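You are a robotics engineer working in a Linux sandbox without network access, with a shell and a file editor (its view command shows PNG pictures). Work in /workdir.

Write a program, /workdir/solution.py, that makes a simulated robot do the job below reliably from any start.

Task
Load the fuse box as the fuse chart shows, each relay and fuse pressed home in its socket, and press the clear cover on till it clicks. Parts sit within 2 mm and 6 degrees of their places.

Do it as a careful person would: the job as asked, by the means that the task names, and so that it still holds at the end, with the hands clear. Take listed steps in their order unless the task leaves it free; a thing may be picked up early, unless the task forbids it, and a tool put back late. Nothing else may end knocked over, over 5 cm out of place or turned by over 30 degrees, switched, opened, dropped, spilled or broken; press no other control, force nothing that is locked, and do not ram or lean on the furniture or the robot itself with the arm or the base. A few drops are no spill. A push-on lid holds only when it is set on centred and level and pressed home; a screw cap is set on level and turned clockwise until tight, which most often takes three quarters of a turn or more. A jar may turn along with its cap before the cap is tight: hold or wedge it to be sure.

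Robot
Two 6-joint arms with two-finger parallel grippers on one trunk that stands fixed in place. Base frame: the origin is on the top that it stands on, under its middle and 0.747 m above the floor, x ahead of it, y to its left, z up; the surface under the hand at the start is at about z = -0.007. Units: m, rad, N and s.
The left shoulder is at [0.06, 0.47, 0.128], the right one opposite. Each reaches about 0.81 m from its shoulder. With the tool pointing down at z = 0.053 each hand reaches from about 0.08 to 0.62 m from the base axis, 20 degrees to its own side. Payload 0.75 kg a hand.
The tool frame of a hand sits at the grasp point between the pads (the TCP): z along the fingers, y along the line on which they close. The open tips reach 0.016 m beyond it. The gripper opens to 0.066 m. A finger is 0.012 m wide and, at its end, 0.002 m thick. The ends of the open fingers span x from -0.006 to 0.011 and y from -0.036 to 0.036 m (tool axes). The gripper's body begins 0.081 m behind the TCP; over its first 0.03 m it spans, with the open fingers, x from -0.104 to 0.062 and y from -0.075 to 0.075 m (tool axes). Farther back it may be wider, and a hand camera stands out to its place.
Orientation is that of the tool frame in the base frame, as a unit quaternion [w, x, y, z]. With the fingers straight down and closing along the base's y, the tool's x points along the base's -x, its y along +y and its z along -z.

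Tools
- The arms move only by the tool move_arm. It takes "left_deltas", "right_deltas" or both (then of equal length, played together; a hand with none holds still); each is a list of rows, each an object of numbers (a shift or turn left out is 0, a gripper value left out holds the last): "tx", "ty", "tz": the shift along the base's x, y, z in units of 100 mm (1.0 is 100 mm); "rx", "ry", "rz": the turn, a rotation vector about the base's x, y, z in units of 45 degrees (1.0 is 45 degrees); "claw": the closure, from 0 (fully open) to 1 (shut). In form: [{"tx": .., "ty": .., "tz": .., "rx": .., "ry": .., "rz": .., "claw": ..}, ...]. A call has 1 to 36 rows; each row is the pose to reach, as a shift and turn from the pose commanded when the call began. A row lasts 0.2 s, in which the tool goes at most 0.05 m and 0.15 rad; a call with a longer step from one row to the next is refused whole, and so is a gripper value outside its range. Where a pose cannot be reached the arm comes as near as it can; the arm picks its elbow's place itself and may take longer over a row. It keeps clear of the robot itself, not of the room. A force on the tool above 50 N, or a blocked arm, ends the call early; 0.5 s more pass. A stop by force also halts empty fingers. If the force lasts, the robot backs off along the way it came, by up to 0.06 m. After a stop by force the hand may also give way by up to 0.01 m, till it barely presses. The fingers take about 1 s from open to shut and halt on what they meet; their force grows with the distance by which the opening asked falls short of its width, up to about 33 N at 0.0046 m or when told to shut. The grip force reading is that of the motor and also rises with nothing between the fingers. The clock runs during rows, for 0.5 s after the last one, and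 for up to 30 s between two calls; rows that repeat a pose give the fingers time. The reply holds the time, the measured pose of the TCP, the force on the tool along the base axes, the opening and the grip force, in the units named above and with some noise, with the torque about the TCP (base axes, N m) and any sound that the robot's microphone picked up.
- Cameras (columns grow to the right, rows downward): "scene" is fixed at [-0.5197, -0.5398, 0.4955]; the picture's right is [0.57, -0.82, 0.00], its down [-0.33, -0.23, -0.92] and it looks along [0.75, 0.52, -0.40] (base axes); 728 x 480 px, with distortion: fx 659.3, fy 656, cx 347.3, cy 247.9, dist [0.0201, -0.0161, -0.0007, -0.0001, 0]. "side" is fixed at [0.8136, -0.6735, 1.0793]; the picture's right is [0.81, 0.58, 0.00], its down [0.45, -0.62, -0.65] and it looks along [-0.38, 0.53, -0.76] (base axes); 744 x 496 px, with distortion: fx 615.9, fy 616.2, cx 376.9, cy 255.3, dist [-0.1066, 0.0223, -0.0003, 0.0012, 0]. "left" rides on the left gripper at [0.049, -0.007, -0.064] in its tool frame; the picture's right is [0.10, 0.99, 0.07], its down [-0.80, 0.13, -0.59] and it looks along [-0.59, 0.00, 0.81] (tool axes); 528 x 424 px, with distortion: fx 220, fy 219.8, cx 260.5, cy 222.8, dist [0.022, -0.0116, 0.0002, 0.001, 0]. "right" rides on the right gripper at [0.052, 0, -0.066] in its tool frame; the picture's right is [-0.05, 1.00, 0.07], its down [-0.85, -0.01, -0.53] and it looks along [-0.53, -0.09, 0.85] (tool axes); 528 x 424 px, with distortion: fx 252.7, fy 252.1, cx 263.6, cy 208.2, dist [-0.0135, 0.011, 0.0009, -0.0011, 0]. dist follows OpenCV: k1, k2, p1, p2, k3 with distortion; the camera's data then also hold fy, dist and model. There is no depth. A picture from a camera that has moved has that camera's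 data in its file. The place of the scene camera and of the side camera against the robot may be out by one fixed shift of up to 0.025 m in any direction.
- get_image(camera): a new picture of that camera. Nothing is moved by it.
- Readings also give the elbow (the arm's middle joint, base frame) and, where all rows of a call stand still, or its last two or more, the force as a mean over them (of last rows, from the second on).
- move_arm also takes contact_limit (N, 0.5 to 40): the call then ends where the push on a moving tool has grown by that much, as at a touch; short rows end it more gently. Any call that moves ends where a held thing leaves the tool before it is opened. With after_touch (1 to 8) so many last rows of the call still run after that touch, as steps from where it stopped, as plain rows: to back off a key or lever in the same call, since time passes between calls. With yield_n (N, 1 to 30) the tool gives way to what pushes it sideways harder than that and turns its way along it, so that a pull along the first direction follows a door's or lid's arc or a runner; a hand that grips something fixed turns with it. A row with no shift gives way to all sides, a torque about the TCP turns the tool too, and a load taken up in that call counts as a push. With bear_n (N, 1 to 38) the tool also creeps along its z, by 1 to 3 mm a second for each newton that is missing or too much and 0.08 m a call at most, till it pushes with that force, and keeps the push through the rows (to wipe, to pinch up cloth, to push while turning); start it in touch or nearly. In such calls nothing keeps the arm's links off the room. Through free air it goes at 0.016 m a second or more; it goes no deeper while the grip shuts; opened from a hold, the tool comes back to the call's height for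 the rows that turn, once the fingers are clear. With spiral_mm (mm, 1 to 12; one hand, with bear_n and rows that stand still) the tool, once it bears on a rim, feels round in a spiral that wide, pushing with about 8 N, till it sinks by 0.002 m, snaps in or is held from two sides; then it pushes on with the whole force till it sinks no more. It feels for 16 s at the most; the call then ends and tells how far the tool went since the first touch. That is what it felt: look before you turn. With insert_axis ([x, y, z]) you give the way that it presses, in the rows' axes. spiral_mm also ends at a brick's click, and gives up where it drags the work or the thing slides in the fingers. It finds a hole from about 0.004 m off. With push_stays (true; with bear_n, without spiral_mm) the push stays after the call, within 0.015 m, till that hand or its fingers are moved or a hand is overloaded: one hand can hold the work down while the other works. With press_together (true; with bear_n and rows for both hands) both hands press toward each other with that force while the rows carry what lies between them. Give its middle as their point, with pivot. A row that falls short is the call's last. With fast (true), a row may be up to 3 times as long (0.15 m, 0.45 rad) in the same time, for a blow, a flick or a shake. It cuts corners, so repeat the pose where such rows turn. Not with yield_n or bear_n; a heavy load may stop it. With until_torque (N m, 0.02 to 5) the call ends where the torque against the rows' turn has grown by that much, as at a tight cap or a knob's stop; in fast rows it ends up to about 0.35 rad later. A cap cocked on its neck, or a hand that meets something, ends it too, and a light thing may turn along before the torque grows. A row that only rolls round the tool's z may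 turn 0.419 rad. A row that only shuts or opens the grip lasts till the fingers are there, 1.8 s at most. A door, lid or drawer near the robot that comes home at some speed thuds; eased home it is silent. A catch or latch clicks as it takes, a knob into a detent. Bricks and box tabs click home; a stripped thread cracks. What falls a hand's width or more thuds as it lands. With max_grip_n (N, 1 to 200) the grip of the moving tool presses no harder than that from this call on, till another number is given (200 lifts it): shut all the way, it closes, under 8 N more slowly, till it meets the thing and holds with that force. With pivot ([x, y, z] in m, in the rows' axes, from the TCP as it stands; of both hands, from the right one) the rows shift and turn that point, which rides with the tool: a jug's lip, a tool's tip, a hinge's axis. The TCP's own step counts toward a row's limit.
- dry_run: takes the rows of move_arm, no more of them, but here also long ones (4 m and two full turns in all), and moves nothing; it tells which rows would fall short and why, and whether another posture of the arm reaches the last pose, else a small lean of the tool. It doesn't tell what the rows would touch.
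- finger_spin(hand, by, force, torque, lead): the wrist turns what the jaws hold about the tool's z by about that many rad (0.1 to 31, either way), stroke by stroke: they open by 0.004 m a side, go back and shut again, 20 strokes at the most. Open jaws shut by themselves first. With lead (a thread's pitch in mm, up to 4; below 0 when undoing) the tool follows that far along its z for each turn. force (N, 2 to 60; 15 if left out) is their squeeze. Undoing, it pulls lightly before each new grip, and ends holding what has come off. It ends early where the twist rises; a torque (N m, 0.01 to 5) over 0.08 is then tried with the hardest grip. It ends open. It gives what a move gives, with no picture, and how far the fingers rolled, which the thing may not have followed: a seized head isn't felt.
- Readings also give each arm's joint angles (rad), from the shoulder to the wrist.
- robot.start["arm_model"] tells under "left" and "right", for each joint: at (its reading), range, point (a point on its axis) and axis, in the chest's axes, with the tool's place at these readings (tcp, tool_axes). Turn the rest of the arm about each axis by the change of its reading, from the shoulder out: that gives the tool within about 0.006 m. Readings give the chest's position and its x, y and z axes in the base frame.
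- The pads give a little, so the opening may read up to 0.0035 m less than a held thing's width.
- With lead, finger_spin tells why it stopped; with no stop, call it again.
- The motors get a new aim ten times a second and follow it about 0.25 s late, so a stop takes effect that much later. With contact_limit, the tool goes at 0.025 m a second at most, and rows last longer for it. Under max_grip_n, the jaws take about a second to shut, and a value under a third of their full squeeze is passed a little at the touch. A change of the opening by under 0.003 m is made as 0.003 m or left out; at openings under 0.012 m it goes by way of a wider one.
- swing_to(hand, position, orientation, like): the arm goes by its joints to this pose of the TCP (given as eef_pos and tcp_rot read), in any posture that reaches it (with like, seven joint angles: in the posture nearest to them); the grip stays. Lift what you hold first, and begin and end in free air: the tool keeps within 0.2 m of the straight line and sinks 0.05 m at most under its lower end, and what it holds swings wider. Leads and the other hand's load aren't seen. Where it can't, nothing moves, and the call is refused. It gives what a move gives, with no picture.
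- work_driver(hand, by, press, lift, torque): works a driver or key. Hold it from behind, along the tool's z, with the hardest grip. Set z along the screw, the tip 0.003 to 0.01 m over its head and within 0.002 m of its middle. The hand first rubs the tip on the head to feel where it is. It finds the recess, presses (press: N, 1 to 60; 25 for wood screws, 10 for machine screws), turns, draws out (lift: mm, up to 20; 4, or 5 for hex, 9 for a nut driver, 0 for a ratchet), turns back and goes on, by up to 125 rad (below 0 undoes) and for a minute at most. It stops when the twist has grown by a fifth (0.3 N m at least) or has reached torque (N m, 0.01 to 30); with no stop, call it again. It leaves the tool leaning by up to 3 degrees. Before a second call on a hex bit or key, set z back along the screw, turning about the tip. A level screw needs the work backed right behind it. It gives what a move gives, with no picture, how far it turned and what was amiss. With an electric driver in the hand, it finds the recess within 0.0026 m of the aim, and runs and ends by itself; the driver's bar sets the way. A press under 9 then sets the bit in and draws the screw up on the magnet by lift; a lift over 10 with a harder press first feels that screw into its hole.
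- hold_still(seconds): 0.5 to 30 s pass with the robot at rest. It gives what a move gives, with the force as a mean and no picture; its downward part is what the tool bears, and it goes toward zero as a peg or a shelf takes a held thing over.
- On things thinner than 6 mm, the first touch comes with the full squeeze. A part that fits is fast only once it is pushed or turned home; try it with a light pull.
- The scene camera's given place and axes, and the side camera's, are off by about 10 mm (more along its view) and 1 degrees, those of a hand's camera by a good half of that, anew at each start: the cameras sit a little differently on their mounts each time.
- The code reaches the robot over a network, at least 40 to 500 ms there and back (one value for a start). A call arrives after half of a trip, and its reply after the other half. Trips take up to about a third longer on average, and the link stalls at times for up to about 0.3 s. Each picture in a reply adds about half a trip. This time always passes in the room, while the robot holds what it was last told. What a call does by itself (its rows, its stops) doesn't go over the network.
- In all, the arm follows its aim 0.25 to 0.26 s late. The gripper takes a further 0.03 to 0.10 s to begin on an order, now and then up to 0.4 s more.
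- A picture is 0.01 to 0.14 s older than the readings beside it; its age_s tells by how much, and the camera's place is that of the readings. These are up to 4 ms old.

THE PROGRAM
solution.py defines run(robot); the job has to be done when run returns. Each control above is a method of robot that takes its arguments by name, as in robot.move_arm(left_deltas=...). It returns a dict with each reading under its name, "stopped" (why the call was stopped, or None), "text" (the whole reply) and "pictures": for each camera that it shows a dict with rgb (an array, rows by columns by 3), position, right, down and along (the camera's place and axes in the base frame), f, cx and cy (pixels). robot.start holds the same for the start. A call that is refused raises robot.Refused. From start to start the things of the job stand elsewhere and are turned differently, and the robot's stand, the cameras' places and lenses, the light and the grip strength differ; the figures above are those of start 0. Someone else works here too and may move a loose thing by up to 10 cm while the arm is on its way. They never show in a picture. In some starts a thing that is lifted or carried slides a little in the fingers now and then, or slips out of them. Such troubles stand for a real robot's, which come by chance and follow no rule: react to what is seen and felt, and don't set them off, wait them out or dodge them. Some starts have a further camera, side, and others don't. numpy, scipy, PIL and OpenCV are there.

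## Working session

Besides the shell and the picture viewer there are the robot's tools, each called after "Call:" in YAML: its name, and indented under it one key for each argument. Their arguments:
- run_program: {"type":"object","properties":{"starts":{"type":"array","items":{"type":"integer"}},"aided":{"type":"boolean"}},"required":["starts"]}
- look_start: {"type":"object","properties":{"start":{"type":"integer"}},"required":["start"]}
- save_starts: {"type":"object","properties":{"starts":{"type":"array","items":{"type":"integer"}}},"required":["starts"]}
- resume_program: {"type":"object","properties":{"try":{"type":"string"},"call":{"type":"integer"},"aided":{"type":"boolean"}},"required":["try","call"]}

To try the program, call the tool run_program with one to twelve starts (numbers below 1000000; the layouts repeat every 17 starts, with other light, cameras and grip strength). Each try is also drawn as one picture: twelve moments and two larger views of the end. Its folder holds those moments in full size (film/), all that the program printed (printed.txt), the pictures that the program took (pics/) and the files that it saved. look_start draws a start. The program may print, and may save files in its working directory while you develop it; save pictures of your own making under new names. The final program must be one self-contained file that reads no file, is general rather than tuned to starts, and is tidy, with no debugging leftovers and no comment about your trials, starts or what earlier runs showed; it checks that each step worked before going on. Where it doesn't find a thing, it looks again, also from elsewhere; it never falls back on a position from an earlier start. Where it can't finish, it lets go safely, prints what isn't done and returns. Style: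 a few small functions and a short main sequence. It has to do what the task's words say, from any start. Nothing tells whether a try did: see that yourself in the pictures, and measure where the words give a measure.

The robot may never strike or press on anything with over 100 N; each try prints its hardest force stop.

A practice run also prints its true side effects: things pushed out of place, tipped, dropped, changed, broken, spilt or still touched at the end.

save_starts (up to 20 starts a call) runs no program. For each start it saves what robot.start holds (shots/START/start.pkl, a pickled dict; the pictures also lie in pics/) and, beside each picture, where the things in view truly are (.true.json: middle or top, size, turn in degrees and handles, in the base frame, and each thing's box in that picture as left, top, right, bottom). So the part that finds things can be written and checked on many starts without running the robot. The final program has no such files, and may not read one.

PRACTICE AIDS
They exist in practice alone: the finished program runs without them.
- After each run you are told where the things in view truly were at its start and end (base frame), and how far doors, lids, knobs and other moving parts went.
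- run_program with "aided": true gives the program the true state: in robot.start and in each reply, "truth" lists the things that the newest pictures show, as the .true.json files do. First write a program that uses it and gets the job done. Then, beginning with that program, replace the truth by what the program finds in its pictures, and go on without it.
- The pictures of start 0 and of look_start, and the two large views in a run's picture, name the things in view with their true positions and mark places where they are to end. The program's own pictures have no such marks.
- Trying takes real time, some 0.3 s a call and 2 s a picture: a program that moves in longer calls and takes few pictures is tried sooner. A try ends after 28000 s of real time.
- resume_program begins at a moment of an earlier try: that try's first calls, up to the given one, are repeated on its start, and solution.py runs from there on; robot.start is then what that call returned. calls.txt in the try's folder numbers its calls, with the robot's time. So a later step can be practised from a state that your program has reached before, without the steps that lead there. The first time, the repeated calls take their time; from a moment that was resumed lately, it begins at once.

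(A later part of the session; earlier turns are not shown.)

```bash
cd /workdir && cat src/d_room.py src/e_parts.py
```

```text
# ---------------------------------------------------------------- keeping clear

CELL, CORNER, CELLS = 2 * MM, np.array([-0.2, -0.7]), (550, 700)
GRID = CORNER + np.moveaxis(np.indices(CELLS), 0, 2) * CELL
HAND_POINTS = np.vstack([lattice(*block, 17) for block in (
    ((-25, -75, -100), (25, 75, -75)), ((42, -16, -92), (62, 16, -72)),
    ((-106, -22, -130), (-25, 22, -100)), ((-33, -33, -235), (33, 33, -100)))]) * MM
FOREARM_POINTS = lattice((-300, -35, -35), (0, 35, 35), 35) * MM


def cell_of(points):
    index = np.clip(np.rint((points[..., :2] - CORNER) / CELL).astype(int), 0, np.subtract(CELLS, 1))
    return index[..., 0], index[..., 1]


@lru_cache
def finger_points(width):
    """Points of the room that the fingers take, which flares more than their pads."""
    ups = np.r_[0:40:3, 44:80:6] * MM
    return np.array([finger_point(*p, flare=0.44) for p in product((-1, 1), [width], ups, np.linspace(0, 1, 5), (0, 0.5, 1))])


def front_points(arm, width=None):
    """Points of the fingers, as they are or at another opening, and of what they hold."""
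    load = [] if arm.load is None else [*arm.load.corners, arm.load.edges[0], arm.load.patches[0]]
    return np.vstack([finger_points(arm.width() if width is None else width), *(carry(arm.held, points) for points in load)])


def arm_points(arm, q, front):
    frames = links(arm.side, q + arm.offsets)
    return arm.shift + np.vstack([carry(frames[3], FOREARM_POINTS), carry(frames[6], HAND_POINTS), carry(frames[6], front)])


def raised(T, height):
    return pose(Z * height) @ T


def way_out(T):
    """The way by which the tool leaves a low pose: upward, and outward too from under the bulging foot of the pole."""
    return Z + unit(T[:3, 3] * (1, 1, 0)) * (norm(T[:2, 3]) < 0.1)


def parked(arm):
    return pose((0.27, 0.47 * arm.side, 0.2)) @ DOWN


def slant(bearing, lean):
    """The unit vector that leans from straight up toward a bearing."""
    return np.array([np.cos(bearing) * np.sin(lean), np.sin(bearing) * np.sin(lean), np.cos(lean)])


SLANTS = [Z] + [slant(*np.radians(a)) for a in product(range(0, 360, 20), (10, 20, 30, 40, 50))]


def robot_heights():
    """The arms' bases and the pole, which leans back from between them."""
    off = abs(abs(GRID - (0.06, 0)) - (0, 0.47))
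    base, pole = norm(off, axis=2), norm(np.maximum(GRID, (0, -1)), axis=2)
    return np.select([pole < 0.035, pole < 0.055, base < 0.075, (off.max(2) < 0.1) & (off.sum(2) < 0.145), off.max(2) < 0.11],
                     [0.5, 0.07, 0.2, 0.022, 0.002], -1)


def unseen_heights():
    """What has to be reckoned with before the table has been looked over."""
    return np.maximum(0.09 + np.clip((norm(GRID, axis=2) - 0.57) * 1.8, 0, 0.22), robot_heights())


class Space:
    """Where an arm may go, given a map of heights."""

    def __init__(self, heights):
        self.maps = {aside: cv2.dilate(np.float32(heights), cv2.getStructuringElement(cv2.MORPH_ELLIPSE, (aside + 1,) * 2))
                     for aside in (0, 2, 4, 10)}

    def beside(self, arm):
        """The same for the other arm, while this one stays where it is."""
        points, heights = arm_points(arm, arm.read(), front_points(arm)), np.full(CELLS, -1.0)
        np.maximum.at(heights, cell_of(points), points[:, 2])
        return Space(np.maximum(ndimage.maximum_filter(heights, 19), self.maps[0]))

    def gap(self, points, aside=10):
        """The least height of these points over all that is within so many millimetres of them sideways."""
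        return (points[..., 2] - self.maps[aside][cell_of(points)]).min()

    def clearance(self, arm, q, front=HAND_POINTS[:1]):
        return self.gap(arm_points(arm, q, front))

    def admits(self, arm, T, front=HAND_POINTS[:1], gap=0.006):
        return arm.reaches(T) and self.clearance(arm, arm.solve(T), front) > gap

    def hides(self, thing, camera):
        return self.gap(np.linspace(carry(thing.T, thing.centre), camera[:3, 3], 40)[3:], 2) < 0

    def above(self, arm, T, front):
        """The nearest pose over this one that is free to travel from, or else the highest that the arm reaches."""
        poses = [pose(way_out(T) * z) @ T for z in (0.035, 0.05, 0.07, 0.09, 0.11)]
        poses = [P for P in poses if arm.reaches(P) and abs(arm.solve(P) - arm.solve(T)).max() < 0.8] or [T]
        return next((P for P in poses if self.admits(arm, P, front, 0.018)), poses[-1])

    def opens_upward(self, arm, T, front):
        return self.admits(arm, self.above(arm, T, front), front, 0.018)

    def route(self, arm, T, front):
        """Joint angles that lead to a pose by the lowest free way, or None."""
        low = self.clearance(arm, arm.read(), front) < 0.01
        start, goal = arm.solve(self.above(arm, arm.place(), front)) if low else arm.read(), arm.solve(T)
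        folded = [np.r_[q[0], arm.solve(parked(arm))[1:5], q[5]] for q in (start, (start + goal) / 2, goal)]
        stretched = [np.r_[q[:4], 0.35, q[5]] for q in (start, goal)]
        need = np.clip(self.clearance(arm, goal, front), 0.007, 0.02)
        for via, lift in product(([], folded[1:2], folded[::2], stretched), (0, 0.08, 0.17, 0.3, 0.45)):
            up = -lift * np.eye(6)[1]
            stops = [start + up, *via, goal + up, goal] if lift else [*via, goal]
            path = [start] + [q for a, b in zip([start, *stops], stops) for q in between(arm.side, a, b, 0.4)]
            gaps = np.minimum([self.clearance(arm, q, front) for q in path], need)
            if np.all(gaps > np.maximum.accumulate(gaps) - 0.003):
                return [start] * int(low) + stops

    def travel(self, arm, T, width=None):
        stops = self.route(arm, T, front_points(arm, width))
        if stops is None:
            raise Trouble(f"no free way for the {arm.name} arm")
        goals = [q + arm.sag(q) + DRAG * np.tanh((q - last) / 0.003) for last, q in zip([arm.read(), *stops], stops)]
        arm.play(goals + goals[-1:], width=width)

    def allows(self, arm, *poses, width=None):
        """Whether there is a way through these poses on which the arm also keeps clear of its own base and the pole."""
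        stops, hand = self.route(arm, poses[0], front_points(arm, width)), carry(poses[-1], np.vstack([HAND_POINTS, TIP]))
        near = [foot for foot in (shoulder(arm.side) * (1, 1, -1), -0.05 * Z) if norm((hand - foot)[:, :2], axis=1).min() < 0.18]
        if stops is None or not near:
            return stops is not None
        nearer = pose(0.008 * unit(near[0] - poses[-1][:3, 3])) @ poses[-1]
        ends = [arm.solve(T) for T in (*poses, nearer)]
        path = [q for a, b in zip([arm.told, *stops], stops) for q in between(arm.side, a, b, 3)]
        path += [q for a, b in zip(ends, ends[1:]) for q in between(arm.side, a, b, 0.35)]
        text = arm.robot.dry_run(**arm.rows(path[:36], width))["text"]
        if "fall short" in text: log('dry')  # DEV
        return "fall short" not in text

    def look(self, arm, target, distance, wish=Z, roll=0, ways=SLANTS):
        """A picture of a target, as nearly from the wished way and with the wished wrist roll as can be."""
        options = sorted(product(ways, (0, -0.6, 0.6, -1.2, 1.2, -2, 2), (1, 1.25, 1.5)),
                         key=lambda o: norm(o[0] - wish) + 0.3 * abs(o[1]) + o[2])
        for way, more, farther in options:
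            T = (pose(target + way * distance * farther, unit(np.cross(Z, way)) * np.arccos(way[2]))
                 @ spin(Z, heading(target - shoulder(arm.side)) + roll + more) @ DOWN @ spin(Y, 0.19) @ pose(-arm.mount[:3, 3]))
            if self.admits(arm, T, finger_points(OPEN), 0.022) and self.allows(arm, T, width=OPEN):
                self.travel(arm, T, OPEN)
                return arm.look()
        raise Trouble("no free place to look from")


# ---------------------------------------------------------------- colours

LABELS = ["hidden", "other", "table", "tint", "black", "grey", "white", "warm", "green", "blue"]
TONES = {"red": 15, "orange": 34, "tan": 44, "yellow": 62}  # hue in degrees plus 20 times the saturation


def hue_of(rgb):
    """Hue in degrees, saturation and brightness."""
    r, g, b = np.moveaxis(rgb, -1, 0)
    x, y, value = r - (g + b) / 2, 0.866 * (g - b), np.maximum(np.maximum(r, g), b)
    return np.degrees(np.arctan2(y, x)), np.hypot(x, y) / (value + 15), value


def paint(view, bodies):
    """The pixels that convex bodies cover."""
    image = np.zeros(view.rgb.shape[:2], np.uint8)
    for points in bodies:
        cv2.fillConvexPoly(image, cv2.convexHull(np.int32(view.pixels(points).round())), 1)
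    return image


def unhidden(view, margin=3):
    """The pixels that the fingers leave free."""
    tool, bodies = view.arm.place(view.q), []
    for (T, width), side in product([(tool, view.width), *view.others], (-1, 1)):
        blade = [finger_point(side, width + MM, *p) for p in product((0, 0.03, 0.07), (0, 1), (0, 1))]
        root = blade[4:] + [(0.033, side * 0.15, -0.04), (-0.03, side * 0.15, -0.06)] * (T is tool)
        bodies += [carry(T, np.array(blade)), carry(T, np.array(root))]
    return cv2.dilate(paint(view, bodies), np.ones((2 * margin + 1,) * 2)) == 0


def colours_at(views, points):
    """The colours that the pictures show at these points."""
    return np.vstack([sample(v.rgb, v.pixels(points[None]))[sample(np.uint8(unhidden(v)), v.pixels(points[None])) > 0]
                      * v.arm.gain for v in views])


def balance_colours(arm, views, box, scale):
    """Sets the camera's gain by the sockets' grey, and notes the table's colour."""
    tops = np.array([middle + X * x for _, _, middle in SOCKETS[:5] for x in (-6, 0, 6)]) * MM * scale
    arm.gain = np.float32(arm.gain * (145, 148, 155) / np.median(colours_at(views, carry(box, tops)), 0))
    around = colours_at(views, lattice((0.1, -0.4, box[2, 3]), (0.45, 0.4, box[2, 3]), 0.01))
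    arm.table = np.median(around[(around[:, 1] > 1.15 * around[:, 0]) & (around[:, 1] > 95)], 0)


def surroundings(image):
    return cv2.resize(ndimage.percentile_filter(image[::12, ::12], 65, 19), image.shape[::-1])


def labels_of(view):
    """Names the colour of each pixel."""
    if view.labels is None:
        hue, strength, value = hue_of(view.rgb * view.arm.gain)
        table_hue, table_strength, table_value = hue_of(view.arm.table)
        greenish, chroma = abs(hue % 360 - table_hue % 360) < 30, strength * value
        # Green plastic has to stand out from the table as it is lit around it.
        usual_chroma = np.maximum(surroundings(chroma * greenish), table_strength * table_value)
        bright = value > 1.2 * np.maximum(surroundings(value * greenish * (strength > 0.15)), table_value)
        off_hue = chroma * abs(np.sin(np.radians(hue - table_hue))) > 17
        tests = {"hidden": ~unhidden(view),
                 "black": (value < 42) | (value < 112) & (strength * (value + 15) < 16),
                 "warm": (strength > 0.22) & (-25 < hue) & (hue < 75),
                 "blue": (strength > 0.27) & (-160 < hue) & (hue < -115),
                 "green": (abs(hue - 138) < 22) & ((chroma > usual_chroma + np.where(bright, 8, 22)) | off_hue),
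                 "tint": greenish & (value < 0.7 * table_value),
                 "table": greenish & (strength > 0.62 * table_strength),
                 "white": (strength > 0.03) & (abs(hue - 40) < 60),
                 "grey": strength < 0.16}
        view.labels = np.select(list(tests.values()), list(map(LABELS.index, tests)), LABELS.index("other")).astype(np.uint8)
    return view.labels


def label_for(colour):
    return "warm" if colour in TONES else colour


def labels_at(view, points):
    return sample(labels_of(view), view.pixels(points), cv2.INTER_NEAREST)


# ---------------------------------------------------------------- things in pictures

def worth(rest=-1, **scores):
    """What each colour counts where a block should show."""
    return np.array([({"hidden": 0} | scores).get(name, rest) for name in LABELS], np.float32)


class Shape:
    """A thing as upright blocks, each given by x, y, foot, width, depth and height in mm, and by its colours."""

    def __init__(self, blocks, scale):
        numbers = np.array([block[:6] for block in blocks]) * MM * scale
        self.halves, self.worths = numbers[:, 3:] / 2, np.array([block[6] for block in blocks])
        self.middles = numbers[:, :3] + self.halves * Z
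        self.corners = self.middles[:, None] + self.halves[:, None] * list(product((-1, 1), repeat=3))
        self.T, self.seated, self.home, self.opaque = None, False, False, self.worths.min(1) < 0
        self.alike = np.all(self.worths[:, None] == self.worths, 2)
        self.patches, self.edges = ([np.array(c) for c in zip(*rows)] for rows in (self.list_patches(), self.list_edges()))

    def list_patches(self):
        """Small pieces of the outer surface: middle, normal times area, and block."""
        for (block, half), axis, s in product(enumerate(self.halves), np.eye(3), (-1, 1)):
            counts = np.where(axis, 1, np.ceil(half * 5.5 / self.halves.max())).astype(int)
            area = 4 * half.prod() / (half @ axis) / counts.prod()
            for index in np.ndindex(*counts * (half[axis == 0].min() > MM / 2)):
                middle = self.middles[block] + half * ((2 * np.array(index) + 1) / counts - 1 + s * axis)
                if not np.all(abs(middle + s * axis * 1e-5 - self.middles) < self.halves, 1).any():
                    yield middle, s * axis * area, block

    def list_edges(self):
        """Points on the edges, with the way along, the way outward and the block."""
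        for (block, half), k, a, b in product(enumerate(self.halves), range(3), (-1, 1), (-1, 1)):
            along, u, v = np.roll(np.eye(3), -k, 0)
            count = int(half[k] * 16 / min(self.halves.max(), 0.04))
            for t in (np.arange(count) - (count - 1) / 2) * 1.5 / max(count, 1):
                yield self.middles[block] + half * (a * u + b * v + t * along), along, a * u + b * v, block

    def likeness(self, views, turns, places):
        """How well the pictures' colours suit each of many poses, about 1 for the right one."""
        points, normals, blocks = self.patches
        points, normals = points @ turns.transpose(0, 2, 1) + places[:, None], normals @ turns.transpose(0, 2, 1)
        total = 0
        for view in views:
            area = np.maximum(normals @ unit(view.T[:3, 3] - places[0]), 0)
            total = total + (area * self.worths[blocks, labels_at(view, points)]).sum(1)
        return total / len(views) / (0.33 * norm(self.patches[1], axis=1).sum())

    def crossings(self, view, T, points):
        """Which blocks lie on the lines of sight to points in the thing's frame, and which of them in front."""
        to_eye = unit(carry(inv(T), view.T[:3, 3]) - points)[:, None] + 1e-9
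        ends = (self.middles + self.halves * [[[[-1]]], [[[1]]]] - points[:, None]) / to_eye
        enter, leave = ends.min(0).max(2), ends.max(0).min(2)
        return enter < leave, (enter < leave) & (leave > 0)

    def outline(self, view, T):
        """The edge points that stand against another colour in this picture, the ways along and outward."""
        points, along, outward, blocks = self.edges
        crossed, in_front = self.crossings(view, T, points + outward * 0.1 * MM)
        keep = ~np.any(in_front | crossed & self.alike[blocks], 1) & (labels_at(view, carry(T, points)[None])[0] > 0)
        return carry(T, points[keep]), along[keep] @ T[:3, :3].T, outward[keep] @ T[:3, :3].T


class Part(Shape):
    """A relay or fuse: x across its width, z toward its head, the origin where the blades begin."""

    def __init__(self, kind, colour, socket, scale):
        (w, t, h), own, length = BODY[kind], label_for(colour), BLADE[kind][2]
        if kind in ("power", "micro"):
            dark, metal = worth(black=1, tint=0.3, warm=0), worth(warm=2, **{own: 0})
            can = dark if own == "black" else worth(grey=1, other=0, white=-0.5, black=-0.3, warm=-0.3)
            blocks = [(0, 0, 0, w, t, 2.5, dark), (0, 0, 2.5, w - 0.6, t - 1.1, h - 2.5, can)]
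        else:
            shaded = {"tint": 0, "other": 0} if own == "green" else {}
            plastic, metal = worth(grey=-0.5, white=-0.5, **shaded, **{own: 1}), worth(grey=1, white=0.3, other=0, **{own: 0})
            blocks = [(0, 0, 0, w - 0.9, t - 1.2, h - 2, plastic), (0, 0, h - 2, w, t, 2, plastic)]
        super().__init__(blocks + [(x, y, -length, *BLADE[kind], metal) for x, y in BLADE_PLACES[kind]], scale)
        self.name = f"{colour} {kind} {'relay' if kind in ('power', 'micro') else 'fuse'}"
        self.kind, self.colour, self.looks, self.socket = kind, colour, (kind, own), pose(socket * MM * scale)
        self.size, self.blade = np.array(BODY[kind]) * MM * scale, length * MM * scale
        self.centre, self.tone, self.compared = Z * self.size[2] / 2, TONES.get(colour, 0), colour not in TONES

    def tone_in(self, views, T):
        hue, strength, _ = hue_of(colours_at(views, carry(T, self.centre + lattice(-self.size / 4, self.size / 4, 0.002))))
        warm = (strength > 0.22) & (abs(hue - 25) < 50) & (self.colour in TONES)
        return np.median(hue[warm]) + 20 * np.percentile(strength[warm], 80) if warm.any() else 0

    def spill(self, views, T):
        """The share of the body's surroundings that has its colour."""
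        found = []
        for view in views:
            points, _, outward = self.outline(view, T)
            points = points + 0.1 * self.size[0] * outward
            beside = points[~self.crossings(view, T, carry(inv(T), points))[0].any(1)]
            found.extend(labels_at(view, np.vstack([beside, -Z])[None])[0] == LABELS.index(self.looks[1]))
        return np.mean(found)


LYING = spin(X, np.pi / 2)


def search_pose(shape, views, centre, table):
    """Climbs from many poses around a centre toward the ones that suit the colours best."""
    random = np.random.default_rng(0)
    rests = [(LYING, 12), (spin(X, 0.9), 8), (spin(Y, np.pi / 2), 6), (np.eye(4), 4), (DOWN, 4)]
    turns = np.array([(spin(Z, a) @ rest)[:3, :3] for rest, n in rests for a in np.arange(n) * (2 if n > 4 else 1) * np.pi / n])
    centres, n = np.tile(centre, (len(turns), 1)), 10
    corners = lattice(-shape.size / 2, shape.size / 2, 1)
    for step in np.geomspace(1, 0.12, 14):
        noise = random.normal(size=(len(turns) * n, 6)) * step * (np.arange(len(turns) * n) % n > 0)[:, None]
        turns = Rotation.from_rotvec(noise[:, 3:] * (0.1, 0.1, 0.2)).as_matrix() @ np.repeat(turns, n, 0)
        centres = np.repeat(centres, n, 0) + noise[:, :3] * shape.size[0] * 0.1
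        centres[:, 2] = np.maximum(centres[:, 2], table - MM - (turns[:, 2] @ corners.T).min(1))
        score = shape.likeness(views, turns, centres - turns @ shape.centre) - 0.06 * np.arccos(abs(turns[:, 2, 1]) * 0.9999)
        best = score.reshape(-1, n).argmax(1) + np.arange(0, len(turns), n)
        best = best[np.argsort(-score[best])][:max(4, int(len(best) * 0.8))]
        turns, centres = turns[best], centres[best]
    return [pose(c - R @ shape.centre, turn_of(R)) for R, c in zip(turns, centres)]


def edge_misses(found, T):
    """How many pixels a thing's points lie beside the edges found for them."""
    return np.concatenate([[]] + [((view.pixels(carry(T, points)) - uv) * normal).sum(1) for view, points, uv, normal in found])


def refine_pose(shape, views, T, spread=(0.003, 0.003, 0.003, 0.1, 0.1, 0.1), reaches=(4, 3, 2, 1.5)):
    """Lays the outline onto the pictures' edges; the spread is that of the six nudges, or a matrix of mixed ones.

    Gives the pose and the share of the outline that is found.
    """
    x, moves = np.zeros(6), spread if np.ndim(spread) == 2 else np.diag(spread)
    for reach in reaches:
        now, found, count = nudged(T, moves @ x), [], 0
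        for view in views:
            points, along, outward = shape.outline(view, now)
            if len(points):
                uv, normal, contrast = edges_near(view, np.float32(view.rgb), points, along, outward, reach)
                found.append((view, *(a[contrast > 8] for a in (carry(inv(now), points), uv, normal))))
                count += len(points)
        soft = reach / 4
        x = least_squares(lambda x: np.r_[np.arcsinh(edge_misses(found, nudged(T, moves @ x)) / soft) * soft, x], x, max_nfev=8).x
    T = nudged(T, moves @ x)
    return T, np.sum(abs(edge_misses(found, T)) < 0.7) / max(count, 20)


def likeness(shape, views, T):
    return shape.likeness(views, T[None, :3, :3], T[None, :3, 3])[0]


def best_fit(part, views, guesses, spread):
    """The best of some guesses of a pose after refining, and how sure it is."""
    fits = [refine_pose(part, views, T, spread) for T in guesses]
    return max(((T, (share + likeness(part, views, T)) / 2) for T, share in fits), key=lambda fit: fit[1])


def fit_between_pads(arm, views):
    """Where in the tool's frame a part is that may have slid and pivoted between the pads, and how sure that is."""
    tool = arm.place()
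    guesses = [tool @ pose(shift) @ arm.held for shift in lattice((-6, 0, -6), (6, 0, 6), 3) * MM]
    T, sure = best_fit(arm.load, views, guesses, np.kron(np.eye(2), tool[:3, :3]) * (0.003, 3e-4, 0.003, 1e-4, 0.05, 1e-4))
    return inv(tool) @ T, sure


def rides_along(first, second, heights):
    """Whether the things on a map of heights around a held one have moved with the hand from one picture to another."""
    arm = first.arm
    T = arm.place(first.q) @ arm.held
    around = lattice(T[:3, 3] - (0.04, 0.04, 0), T[:3, 3] + (0.04, 0.04, 0), MM)[None]
    around[..., 2] = heights[cell_of(around)]
    free = np.uint8(unhidden(first) > cv2.dilate(paint(first, carry(T, arm.load.corners[arm.load.opaque])), np.ones((9, 9))))
    around = around[np.all([sample(free, view.pixels(around)) for view in (first, second)], 0)][None]
    before = sample(first.rgb, first.pixels(around)).ravel()
    moved, stayed = (np.corrcoef(before, sample(second.rgb, view.pixels(around)).ravel())[0, 1] for view in (first, second))
    log('  rides', float(moved), float(stayed))  # DEV
    return moved > stayed


def shift_between(first, second, thing, T, way):
    """How far a held thing, at a pose in one picture, has moved along a way in another, and how well the two match."""
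    def features(view):
        soft = cv2.GaussianBlur(np.sqrt(view.rgb * view.arm.gain), (0, 0), 0.8)
        edges, colourfulness = np.sqrt(1 + norm(cv2.Sobel(soft, -1, 0, 1), axis=2)), soft.std(2) / (soft.mean(2) + 2)
        return [edges, colourfulness] if "fuse" in thing.name else [edges]

    shifts, centre, matches = np.arange(-32, 33) * MM / 4, carry(T, thing.centre), []
    moves = first.pixels(centre + way * shifts[:, None]) - first.pixels(centre)
    for before, after, margin in zip(features(first), features(second), (5, 9)):
        mask = cv2.dilate(paint(first, carry(T, thing.corners[thing.opaque])), np.ones((margin, 3))) & unhidden(first, 0)
        uv = np.argwhere(mask)[None, :30000, ::-1]
        if uv.size < 60:
            return 0, 0
        before, after = sample(before, uv), sample(after, uv + moves[:, None])
        matches.append(unit(after - after.mean(1, keepdims=True)) @ unit(before - before.mean())[0])
    match = np.mean(matches, 0)
    best = np.argmax(match + 0.1 * (abs(shifts) < 0.6 * MM))
    return shifts[best], match[best]


def fit_part(part, views, centre, ground, *guesses):
    """The pose of a part that rests on a map of heights near a centre, and how sure it is, up to about 1."""
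    fits = []
    for T in (*guesses, *search_pose(part, views, centre, ground.min())):
        T, share = refine_pose(part, views, T)
        if abs(T[2, 1]) > np.cos(0.19):
            flat = nudged(T @ pose(part.centre), np.r_[0, 0, 0, np.cross(T[:3, 1], Z) / T[2, 1]]) @ pose(-part.centre)
            flat, flat_share = refine_pose(part, views, flat, (0.003, 0.003, 0.003, 1e-4, 1e-4, 0.1), (2, 1.5))
            T, share = (flat, flat_share) if flat_share > 0.8 * share else (T, share)
        points = carry(T, part.edges[0])
        afloat = np.clip((points[:, 2] - ground[cell_of(points)]).min() - 0.003, 0, 0.01)
        fits.append((T, (share + likeness(part, views, T)) / 2 - 30 * afloat - part.spill(views, T) * ("fuse" in part.name)))
    return max(fits, key=lambda fit: fit[1])
```

```bash
cd /workdir && cat src/f_bench.py src/g_plan.py
```

```text
# ---------------------------------------------------------------- what stands where

BOX, LEDGE, COVER, HANDLE = (212, 138, 30), 22, (212, 138, 54), (59, 10, 20)
RACKS = [((214, 164), [("power", 60 * i, 54.5) for i in (-1, 0, 1)] + [("micro", 30 * i, 4.5) for i in (-1, 1)]
          + [("large", 42 * i, -42.5) for i in range(-2, 3)]),
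         ((216, 71), [("small", 34 * (i - 2.5), 5.6) for i in range(6)])]

Fit = namedtuple("Fit", "sure T centre like tone")


def votes(views, z):
    """For each colour, a map of the share of the pictures that show it at this height."""
    tally, cells = np.zeros((len(LABELS), *CELLS), np.float32), np.indices(CELLS)
    for view in views:
        warp = view.K @ inv(view.T)[:3] @ [[0, CELL, CORNER[0]], [CELL, 0, CORNER[1]], [0, 0, z], [0, 0, 1]]
        labels = cv2.warpPerspective(labels_of(view), warp, CELLS[::-1], flags=cv2.WARP_INVERSE_MAP)
        slope = ((GRID - view.T[:2, 3])**2).sum(2) / (view.T[2, 3] - z)**2
        ahead = warp[2, 0] * cells[1] + warp[2, 1] * cells[0] + warp[2, 2] > 0
        tally[labels, *cells] += ahead / (1 + slope)**3
    return dict(zip(LABELS[1:], tally[1:] / (tally[1:].sum(0) + 0.05)))


def best_views(views, point, count=6):
    """The nearest and steepest pictures that show a point."""
    showing = [v for v in views if labels_at(v, point + lattice((-.015, -.015, 0), (.015, .015, 0), 1)[None]).all()]
    showing.sort(key=lambda v: norm((v.T[:3, 3] - point) * (2, 2, 1)))
    return showing[:2] + [v for v in showing[2:count] if unit(v.T[:3, 3] - point)[2] > 0.6]


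def table_top(bare):
    """The cells within the outline of the bare table."""
    cells = np.argwhere(ndimage.binary_opening(bare & (abs(GRID - (0.35, 0)) < (0.5, 0.68)).all(2), np.ones((15, 15))))
    return cv2.fillConvexPoly(np.zeros(CELLS, np.uint8), cv2.convexHull(np.int32(cells[:, ::-1])), 1) > 0


def find_slab(evidence, size, z):
    """The level pose at which a rectangle covers most of a map."""
    best = (-np.inf, None)
    for angle in np.radians(np.arange(0, 180, 3)):
        patch = np.zeros((81, 81), np.float32)
        corners = carry(spin(Z, angle), lattice(-size / 2, size / 2, 1))[:, 1::-1] / CELL / 2 + 40
        cv2.fillConvexPoly(patch, cv2.convexHull(np.int32(corners * 16)), 1, shift=4)
        _, cover, _, at = cv2.minMaxLoc(cv2.filter2D(np.float32(evidence[::2, ::2]), -1, patch / patch.sum()))
        if cover > best[0]:
            best = cover, pose((*GRID[2 * at[1], 2 * at[0]], z), Z * angle)
    return best[1]


def match_marks(marks, T, reach):
    """The level pose near another at which marked edges lie on the most contrast."""
    shifts, turns = lattice((-reach, -reach, 0), (reach, reach, 0), 0.0015), np.arange(-8 * reach, 8 * reach, 0.017)
    contrast = np.zeros((len(turns), len(shifts)))
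    for (i, turn), (view, image, points, _, outward) in product(enumerate(turns), marks):
        sides = [carry(T @ spin(Z, turn), points + outward * out)[::2] + shifts[:, None] for out in (-MM, MM)]
        fall = np.subtract(*(sample(image, view.pixels(side)) for side in sides))
        contrast[i] += np.tanh(fall / 30 if fall.ndim == 2 else norm(fall, axis=2) / 80).sum(1)
    turn, shift = divmod(contrast.argmax(), len(shifts))
    return pose(shifts[shift]) @ T @ spin(Z, turns[turn])


def fit_marks(marks, T):
    """Lays marked edges onto their images; gives the pose and the share of them that is found."""
    x, spread = np.zeros(6), (0.003, 0.003, 0.0005, 0.002, 0.002, 0.03)
    for reach in (4, 2, 1.5):
        now, found = nudged(T, x), []
        for view, image, points, along, outward in marks:
            uv, normal, fall = edges_near(view, image, carry(now, points), along @ now[:3, :3].T, outward @ now[:3, :3].T, reach)
            found.append((view, *(a[fall > 5] for a in (points, uv, normal))))
        x = least_squares(lambda x: np.r_[edge_misses(found, nudged(T, x)), x / spread / 2], x, x_scale=spread,
                          loss="cauchy", f_scale=reach / 4, max_nfev=12).x
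    T = nudged(T, x)
    return T, np.sum(abs(edge_misses(found, T)) < 0.7) / max(sum(len(mark[2]) for mark in marks), 60)


def socket_blocks(sockets):
    return [(x, y, 0, *SOCKET_TOP[kind], z, worth()) for kind, _, (x, y, z) in sockets]


def raise_heights(heights, thing):
    """Enters a thing into a map of heights."""
    for corners in carry(thing.T, thing.corners):
        patch = np.zeros(CELLS, np.uint8)
        cv2.fillConvexPoly(patch, cv2.convexHull(np.int32((corners[:, :2] - CORNER)[:, ::-1] / CELL * 16)), 1, shift=4)
        np.maximum(heights, corners[:, 2].max(), out=heights, where=patch > 0)


class Cover(Shape):
    """The clear cover with its handle; its rim goes round the box's deck as a blade goes into a slot."""

    def __init__(self, scale):
        super().__init__([(0, 0, 0, *COVER, worth(0, tint=1)), (0, 0, COVER[2], *HANDLE, worth(black=1))], scale)
        self.name, self.socket, self.blade = "cover", pose(Z * LEDGE * MM * scale), (BOX[2] - LEDGE) * MM * scale
        self.centre, self.size, self.rest = self.middles[1], np.ptp(self.corners, axis=(0, 1)), None


class Bench:
    """The table and all that is on it."""

    def __init__(self, arms, box, scale):
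        self.arms, self.scale, self.table, self.random = arms, scale, box[2, 3], np.random.default_rng(0)
        self.doubted, self.stale, self.rounds, self.setbacks = [], False, 0, 0
        self.parts = [Part(*socket, scale) for socket in SOCKETS]
        self.box = Shape([(0, 0, 0, *BOX, worth()), (0, 0, 0, 248, 26, 5, worth()), *socket_blocks(SOCKETS)], scale)
        self.box.T, self.cover, self.fixed, self.ground, self.bare = box, Cover(scale), None, None, None

    def heights(self, things, ground=None):
        heights = np.full(CELLS, self.table, np.float32) if ground is None else ground.copy()
        for thing in things:
            if thing.T is not None:
                raise_heights(heights, thing)
        return heights

    def space(self, without=None):
        return Space(self.heights([t for t in (self.box, self.cover, *self.parts) if t is not without], self.fixed))

    def nearest(self, T):
        return min(self.arms, key=lambda arm: norm(T[:3, 3] - shoulder(arm.side)))

    def whim(self):
        """Noise for the costs of choices, so that one that has failed is not made over and over."""
        return self.random.normal() * min(self.setbacks, 4)

    def take_stock(self, views):
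        """Finds the box, signs, racks, cover and loose parts in the pictures."""
        floor, top = votes(views, self.table), votes(views, self.table + 0.03)
        self.bare = floor["table"] + floor["tint"] > 0.4
        near = norm(GRID - self.box.T[:2, 3], axis=2) < 0.26
        slab = find_slab((top["black"] - top["table"] - top["tint"] - top["white"]) * near, self.box.halves[0] * 2, self.table)
        self.box.T = max(slab, slab @ spin(Z, np.pi), key=lambda T: T[:, 0] @ self.box.T[:, 0])
        self.track_box(best_views(views, slab[:3, 3], 4), 0.021)
        boxed = self.heights([self.box]) > self.table + MM
        tinted = sum(level["tint"] - 3 * level["table"] for level in (floor, votes(views, self.table + 0.055)))
        self.cover.T = self.settle(self.cover, views, find_slab(tinted * ~boxed, self.cover.halves[0] * 2, self.table))[0]
        signs, racks, white = self.sign_heights(floor), [], votes(views, self.table + 0.01)
        field = table_top(self.bare) & (robot_heights() < 0.04) & (signs < self.table + 0.002)
        white = np.where(field & ~boxed, white["white"] + white["grey"] - 2 * white["table"], -1)
        for size, places in RACKS:
            racks.append(self.find_rack(views, white, size, places))
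            white[self.heights(racks) > self.table + MM] = -1
        self.fixed = self.heights(racks, np.maximum(robot_heights(), signs))
        self.ground = np.where(field, self.heights([self.box], self.fixed), self.table)
        self.find_parts(views, field)
        self.stale = False

    def box_marks(self, view):
        """The edges of the sockets and of the bright seated parts that a picture shows, each with the image to find them in."""
        T, arm = self.box.T, view.arm
        screens = [(part, T @ part.socket) for part in self.parts if part.seated]
        outlines = [np.array(part.outline(view, S)) for part, S in screens if part.colour != "black"]
        screens += [(arm.load, arm.place(view.q) @ arm.held)] if arm.load is not None else []
        sockets = box_edges() * [[[self.scale]], [[1]], [[1]]]
        parts = (np.hstack([sockets[:, :0], *outlines]) - [[T[:3, 3]], [0 * X], [0 * X]]) @ T[:3, :3]
        for image, edges in ((view.rgb.mean(2, dtype=np.float32), sockets), (np.float32(view.rgb), parts)):
            points = carry(T, edges[0] + (edges[2] + Z / 2) * 0.2 * MM)
            hidden = [thing.crossings(view, S, carry(inv(S), points))[1] @ thing.opaque for thing, S in (*screens, (self.box, T))]
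            if len(points) and (free := ~np.any(hidden, 0) & (labels_at(view, points[None])[0] > 0)).any():
                yield view, image, *edges[:, free]

    def track_box(self, views, reach=0.009):
        """Finds the box, which slides easily, within a reach of where it was."""
        marks = [mark for view in views for mark in self.box_marks(view)]
        T, share = max((fit_marks(marks, T) for T in (self.box.T, match_marks(marks, self.box.T, reach))), key=lambda fit: fit[1])
        log('  box', (T - self.box.T)[:3, 3] * 1e3, np.degrees(turn_of(T @ inv(self.box.T))[2]), share, sum(len(mark[2]) for mark in marks))  # DEV
        if share < (0.2 if views[0].arm.load is self.cover else 0.3):
            self.stale = True
            raise Trouble("the box is not where it was")
        self.box.T = pose((*T[:2, 3], self.table), Z * heading(T[:, 0]))
        for thing in (*self.parts, self.cover):
            thing.T = self.box.T @ thing.socket if thing.seated else thing.T
        return T

    def settle(self, shape, views, T):
        """Refines the pose of a big thing that stands level."""
        near = best_views(views, T[:3, 3], 8)
        fits = [refine_pose(shape, near, T @ pose(shift), (0.02, 0.02, 3e-4, 1e-3, 1e-3, 0.1), (6, 4, 3, 2, 1.5))
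                for shift in lattice((-0.006, -0.006, 0), (0.006, 0.006, 0), 0.0061)]
        log('settle', max(f[1] for f in fits), (max(fits, key=lambda fit: fit[1])[0] - T)[:3, 3] * 1e3)  # DEV
        return max(fits, key=lambda fit: fit[1])

    def sign_heights(self, floor):
        """The signs lean back from where the table is last seen."""
        seen = ndimage.binary_opening(floor["table"] + floor["tint"] > 0.3, np.ones((3, 3)))
        pieces, _ = ndimage.label(ndimage.grey_opening(~seen & (GRID[..., 0] > 0.36), (25, 25)))
        sign = np.isin(pieces, pieces[-1]) & (pieces > 0)
        rise = np.minimum(np.cumsum(np.maximum.accumulate(sign), 0) * CELL * 1.9, 0.32)
        return self.table + ndimage.maximum_filter1d(rise, 9, 1)

    def find_rack(self, views, white, size, places):
        sockets = [(kind, None, np.array([x, y, BLADE[kind][2] + 11.5])) for kind, x, y in places]
        rack = Shape([(0, 0, 0, *size, 10, worth()), *socket_blocks(sockets)], self.scale)
        T = self.settle(rack, views, find_slab(white, rack.halves[0] * 2, self.table))[0]
        edges = box_edges(sockets) * [[[self.scale]], [[1]], [[1]]]
        marks = [(view, view.rgb.mean(2, dtype=np.float32), *edges) for view in best_views(views, T[:3, 3], 4)]
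        rack.T = max((fit_marks(marks, T @ spin(Z, turn)) for turn in (0, np.pi)), key=lambda fit: fit[1])[0]
        log('rack', [round(fit_marks(marks, T @ spin(Z, turn))[1], 2) for turn in (0, np.pi)], (rack.T - T)[:3, 3] * 1e3)  # DEV
        return rack

    def spots(self, levels, label, field):
        """Where a part of this colour may be."""
        maps = np.array([ndimage.uniform_filter(level[label], 7 if label in ("black", "grey") else 4)
                         for level in levels.values()])
        evidence = maps.max(0) * field
        if label in ("black", "grey"):
            evidence *= ndimage.maximum_filter(np.max([level["warm"] for level in levels.values()], 0) * field, 25) > 0.35
        evidence = ndimage.gaussian_filter(evidence, 2) - ndimage.uniform_filter(evidence, 45)
        for _ in range(26 if label == "warm" else 14):
            i, j = np.unravel_index(evidence.argmax(), CELLS)
            if evidence[i, j] > 0.12:
                around = maps[:, i - 8:i + 9, j - 8:j + 9]
                yield np.r_[GRID[i, j], list(levels)[(around**3).sum((1, 2)).argmax()]]
            evidence[norm(GRID - GRID[i, j], axis=2) < 0.02] = 0

    def find_parts(self, views, field):
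        """Shares out among the loose parts the fits that no surer one overlaps."""
        loose, fits, kept = [part for part in self.parts if not part.seated], [], []
        levels = {z: votes(views, z) for z in self.table + np.array([4, 13, 22, 33, 46][:4 + self.rounds]) * MM}
        # Nothing lies on the box until something has been carried over it.
        taken = self.heights([p for p in self.parts if p.seated] if self.rounds else [self.box]) > self.table + 0.02
        for like in {part.looks: part for part in loose}.values():
            for spot in self.spots(levels, like.looks[1], field & ~ndimage.binary_dilation(taken, iterations=2)):
                if near := best_views(views, spot):
                    T, sure = fit_part(like, near, spot, self.ground)
                    if not taken[cell_of(carry(T, like.centre))]:
                        fits.append(Fit(sure, T, carry(T, like.centre), like, like.tone_in(near, T)))
        for fit in sorted(fits, key=lambda fit: -fit.sure):
            if all(norm(fit.centre - k.centre) > 0.35 * (fit.like.size[0] + k.like.size[0]) for k in kept):
                kept.append(fit)
        merit = np.full((len(loose), len(kept) + len(loose)), 0.15)
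        for (i, part), (j, fit) in product(enumerate(loose), enumerate(kept)):
            doubts = sum(name == part.name and norm(place - fit.centre) < 0.02 for name, place in self.doubted)
            merit[i, j] = (part.looks == fit.like.looks) * (fit.sure * 0.6**doubts - ((fit.tone - part.tone) / 35)**2)
        for part, j in zip(loose, linear_sum_assignment(-merit)[1]):
            part.T = kept[j].T if j < len(kept) else None
            if part.T is not None: part.sure, part.off = kept[j].sure, kept[j].tone - part.tone  # DEV
        log('  spare', [(k.like.looks, round(k.sure, 2)) for k in kept if k.sure > .3 and not any(p.T is k.T for p in loose)])  # DEV


# ---------------------------------------------------------------- choosing grips

TIP = finger_point(1, 0, 0, 0.5, 0)
STEEPEST = np.radians(56)
DETOUR = 6  # the cost of setting a part down and taking it anew
HAND_TREE = KDTree(HAND_POINTS)
SIDE = lattice((0, -0.475, -0.475), (0, 0.475, 0.475), 0.05)


@dataclass(eq=False)
class Grip:
    """The tool's pose in a thing's frame, and the thing's axis that it closes along."""
    T: np.ndarray
    width: float
    cost: float
    axis: int


def pad_overlap(part, T, axis):
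    """The area of a part's side that a pad covers, given the tool's pose in the part's frame."""
    x, _, z = carry(inv(T), part.centre + SIDE[:, np.roll(range(3), axis)] * part.size).T
    return np.mean((z < TIP[2]) & (abs(x - TIP[0]) < 5 * MM + 0.2 * (TIP[2] - z))) * part.size.prod() / part.size[axis]


@lru_cache
def grips_on(part):
    """All the ways to pinch a part; shallow, off-centre and lengthwise ones cost more."""
    grips = []
    for axis, angle, flip in product(range(3), np.radians(np.arange(0, 360, 5)), (1, -1)):
        closing, u, v = np.roll(np.eye(3), -axis, 0)
        inward = np.cos(angle) * u + np.sin(angle) * v
        R = np.column_stack([np.cross(flip * closing, inward), flip * closing, inward])
        room = part.size * (0.45, 0.43, 0.25) - abs(R[:, 0]) * 5 * MM
        deepest = np.sign(inward) * np.minimum(abs(inward) * 7 * MM, np.where(abs(inward) > 0.4, room, 1))
        depth = 1 / max(abs(inward) / part.size)
        for back, aside in product((0, 0.22, 0.42), (0, -0.3, 0.3)):
            T = np.eye(4)
            T[:3, :3] = R
            T[:3, 3] = (part.centre + deepest - back * depth * inward + aside * R[:, 0] / max(abs(R[:, 0]) / part.size)
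                        - R @ TIP - closing * Z * part.blade / 2)
            cost = 6 * back + 5 * abs(aside) + (0, 1.5, 5)[axis] - 0.4 * R[2, 0]
            grips.append(Grip(T, part.size[axis] + closing[2] * part.blade, cost, axis))
    return [grip for grip in grips if pad_overlap(part, grip.T, grip.axis) > 12.5 * MM**2]


def seat_for(bench, space, arm, part, held, spare=1):
    """The way round in which a part held like this can be stuck into its socket with some room to spare, or None."""
    fingers = finger_points(part.size[abs(held[1, :3]).argmax()] + 0.003)
    for turn in (np.eye(4), spin(Z, np.pi)):
        T = bench.box.T @ part.socket @ turn @ pose(Z * 0.003 * (1 - spare)) @ inv(held)
        if (abs(held[1, 2]) < 0.3 and -T[2, 2] > np.cos(STEEPEST + 0.05 * (1 - spare)) and space.admits(arm, T, gap=0.003)
                and space.gap(carry(T, fingers), 0) > 0 and space.opens_upward(arm, raised(T, part.blade), fingers)):
            return turn
    return None


def finger_gap(points, width):
    """How far points in a tool's frame keep from its fingers."""
    x, out, up = points[:, 0], abs(points[:, 1]) - width / 2, TIP[2] - points[:, 2]
    return np.max([-up, x - 8.5 * MM - 0.27 * up, -x - 1.5 * MM - 0.44 * up, -out, out - MM - 0.3 * up], 0).min()


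@lru_cache
def head_grips(part):
    leans = np.cos(np.radians([0, 15, 30]))
    return [grip for grip in grips_on(part) if grip.cost < 3.5 and abs(leans + grip.T[2, 2]).min() < 1e-6]


class Ways:
    """What it takes to get a part from a grip into its socket."""

    def __init__(self, bench, part):
        self.bench, self.part, self.space = bench, part, bench.space(part)
        self.straight = lru_cache(None)(self.straight)

    def straight(self, arm, grip):
        """The cost of going straight there; a stretched arm costs, and so does a lean, most where the part can pivot."""
        turn = seat_for(self.bench, self.space, arm, self.part, inv(grip.T))
        if turn is None:
            return np.inf
        elbow = arm.solve(self.bench.box.T @ self.part.socket @ turn @ grip.T)[2]
        pivots = 0 if grip.axis else 14 if "fuse" in self.part.name else 4
        return (6 + pivots) * (1 + grip.T[2, 2]) + 4 * max(1.0 - elbow, 0)

    def as_held(self, arm):
        return self.straight(arm, Grip(inv(arm.held), arm.width(), 0, abs(arm.held[1, :3]).argmax()))

    def by_other_hand(self, arm, held, width):
        """The grips with which the other hand can take over a part held like this, with their costs, the best first."""
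        options = []
        for grip in head_grips(self.part):
            if abs(grip.T[:3, 1] @ held[1, :3]) < 0.6 and grip.T[:3, 2] @ held[2, :3] < 0.2:
                cost = 0.7 + grip.cost / 3 + self.straight(arm.other, grip)
                fingers = np.vstack([finger_points(grip.width + spare) for spare in (0, 0.012)])
                if cost < np.inf and (room := finger_gap(carry(held @ grip.T, fingers), width)) > 1.2 * MM:
                    options.append((cost + max(1.8 - room / MM / 2, 0), grip))
        return ((cost, grip) for cost, grip in sorted(options, key=lambda option: option[0])
                if HAND_TREE.query(carry(held @ grip.T, HAND_POINTS), distance_upper_bound=0.022)[0].min() > 1)

    def cost(self, arm, grip):
        second = next(self.by_other_hand(arm, inv(grip.T), grip.width - MM), [np.inf])[0]
        return min(second, self.straight(arm, grip) + max(grip.cost, 0) / 2)


def snugness(space, T, width):
    """What the fingers' nearness to other things costs, and the best opening to come down with."""
    options = []
    for spare, cost in ((0.011, 0), (0.007, 0.8), (0.004, 2.5)):
        points = carry(T, finger_points(width + spare))
        hits = np.clip([-space.gap(points, aside) / MM - 1.5 for aside in (0, 2, 4)], 0, None)
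        options.append((cost + np.minimum(hits, 2) @ (2, 1, 0.5) + hits[0], width + spare))
    return min(options)


def choose_grip(bench, part):
    """The arm, grip and opening to take a part with; worst are those from which it has to be set down again."""
    ways, options, best = Ways(bench, part), [], np.inf
    space = ways.space
    for grip in sorted(grips_on(part), key=lambda grip: grip.cost):
        T = part.T @ grip.T
        for arm in bench.arms:
            if -T[2, 2] > np.cos(STEEPEST) and space.admits(arm, T):
                cost, opening = snugness(space, T, grip.width)
                cost += grip.cost + 1 + T[2, 2] + 3 * abs(T[2, 1]) + 2 * max(1 - arm.solve(T)[2], 0) + 0.2 * bench.whim()
                cost += space.hides(part, T @ arm.mount) + (min(ways.cost(arm, grip), DETOUR) if cost < best else DETOUR)
                options.append((cost, arm, grip, opening))
                best = min(best, cost)
    for cost, arm, grip, opening in sorted(options, key=lambda option: option[0]):
        T, fingers = part.T @ grip.T, finger_points(opening)
        if space.opens_upward(arm, raised(T, 0.01), fingers) and space.allows(arm, space.above(arm, T, fingers), T, width=opening):
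            log('  grip', arm.name, 'axis', grip.axis, 'cost', cost, grip.cost, 'lean', np.degrees(np.arccos(-0.99999 * (part.T @ grip.T)[2, 2])), 'B' if grip.T[2, 0] > 0 else 'A', opening * 1e3 - grip.width * 1e3)  # DEV
            return arm, grip, opening
    raise Trouble(f"the {part.name} cannot be gripped where it lies")


def choose_cover_grip(bench):
    """The arm and grip that carry the cover most upright, and the way round in which it goes on."""
    cover, space = bench.cover, bench.space(bench.cover)
    halves = (np.eye(4), spin(Z, np.pi))
    for lean in np.radians(sorted(range(-40, 41, 5), key=abs)):
        options = []
        for arm, flip, turn in product(bench.arms, halves, halves):
            grip = pose(cover.centre - Z * (0.007 - 0.005 * abs(lean))) @ flip @ spin(Y, lean) @ DOWN @ pose(-TIP)
            ends = [cover.T @ grip, bench.box.T @ cover.socket @ turn @ grip]
            if all(space.admits(arm, T) and arm.reaches(raised(T, 0.09), 0.15) for T in ends):
                options.append((abs(arm.solve(ends[0]) - arm.solve(ends[1])).max(), arm, grip, turn))
        for _, arm, grip, turn in sorted(options, key=lambda option: option[0]):
            if space.allows(arm, raised(cover.T @ grip, 0.05), cover.T @ grip):
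                log('  cover grip', arm.name, np.degrees(lean))  # DEV
                return arm, Grip(grip, 0.012 * bench.scale, 0, 1), turn
    raise Trouble("no arm reaches both the cover and the box")


def choose_meeting(bench, giver, grip):
    """The pose in which to hold a part out for the other hand to take it with a grip, or None."""
    space, taker = bench.space(), giver.other
    places = lattice((0.17, -0.15, 0.12), (0.42, 0.15, 0.22), 0.05) + Y * taker.side * 0.05
    costs = places[:, 2] + 2 * space.maps[10][cell_of(places)] + norm((places - (0.27, 0, 0))[:, :2], axis=1) / 2
    for lean, place, yaw in product((0.25, 0.6), places[np.argsort(costs)], (0, 0.4, -0.4)):
        P = pose(place, Z * (heading(place - shoulder(taker.side)) + yaw)) @ spin(Y, -lean) @ spin(Z, -heading(-giver.held[2]))
        tools = [(arm, P @ T @ pose(-Z * back)) for arm, T in ((giver, inv(giver.held)), (taker, grip.T)) for back in (0, 0.07)]
        if (all(arm.reaches(T, 0.15) and space.admits(arm, T, finger_points(OPEN), 0.025) for arm, T in tools)
                and space.route(*tools[0], front_points(giver)) is not None):
            return P
    return None


def laid_flat(arm, T):
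    """Tool poses that set the held part on the table about in a pose, each after the angle by which it is left to tip."""
    for flip, steepest in product((0, np.pi), (0.9, 0.65, 0)):
        tool = T @ spin(Z, flip) @ inv(arm.held)
        excess = max(np.arccos(np.clip(-tool[2, 2], -1, 1)) - steepest, 0)
        yield excess, nudged(tool, np.r_[0, 0, 0, unit(np.cross(tool[:3, 2], -Z)) * excess])


def roomy(space, arm, T, width):
    """Whether the hand is at ease with its fingers open at a pose on the table."""
    return (0.25 < norm(T[:3, 3] - shoulder(arm.side)) < 0.62 and arm.reaches(raised(T, 0.05), 0.2) and space.admits(arm, T, gap=0.011)
            and space.gap(carry(T, finger_points(width + 0.014)), 10) > -MM)


def choose_rest(bench, arm):
    """Where to set the held part down so that it is easily brought to its socket, or else right under the parked hand."""
    part, ways = arm.load, Ways(bench, arm.load)
    space, options = ways.space, []
    takers = sorted(((ways.cost(other, grip), other, grip) for grip in grips_on(part) for other in bench.arms
                     if grip.cost < 0.5 and grip.T[1, 2] < -0.69), key=lambda taker: taker[0])
    takers = [taker for taker in takers if taker[0] < 8]
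    free = ndimage.distance_transform_edt(bench.bare & (space.maps[0] < bench.table + MM))[::15, ::15] * CELL
    spots = np.insert(GRID[::15, ::15][free > 0.03], 2, bench.table + part.size[1] / 2, 1)
    costs = 2 * norm(spots - arm.place()[:3, 3], axis=1) + 5 * norm(spots - bench.box.T[:3, 3], axis=1)
    costs += [0.1 * bench.whim() - 80 * min(room, 0.05) for room in free[free > 0.03]]
    front = front_points(arm, arm.width() + 0.014)
    for cost, spot in sorted(zip(costs, spots), key=lambda option: option[0]):
        for yaw in np.radians(np.arange(0, 360, 20)) if len(options) < 300 else ():
            T = pose(spot, Z * yaw) @ LYING
            for excess, tool in sorted(laid_flat(arm, T), key=lambda laid: laid[0]):
                tool = raised(tool, bench.table + MM - carry(tool, front)[:, 2].min())
                if roomy(space, arm, tool, arm.width()):
                    onward = next((more for more, other, grip in takers if roomy(space, other, T @ grip.T, grip.width)), 8)
                    options.append((cost + onward + 4 * excess**2 + 0.2 * abs(arm.solve(tool) - arm.read()).max(), tool))
                    break
    for _, tool in sorted(options, key=lambda option: option[0]):
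        if space.opens_upward(arm, tool, front) and space.allows(arm, space.above(arm, tool, front), tool):
            return tool
    return raised(parked(arm), MM - space.gap(carry(parked(arm), front), 2))
```

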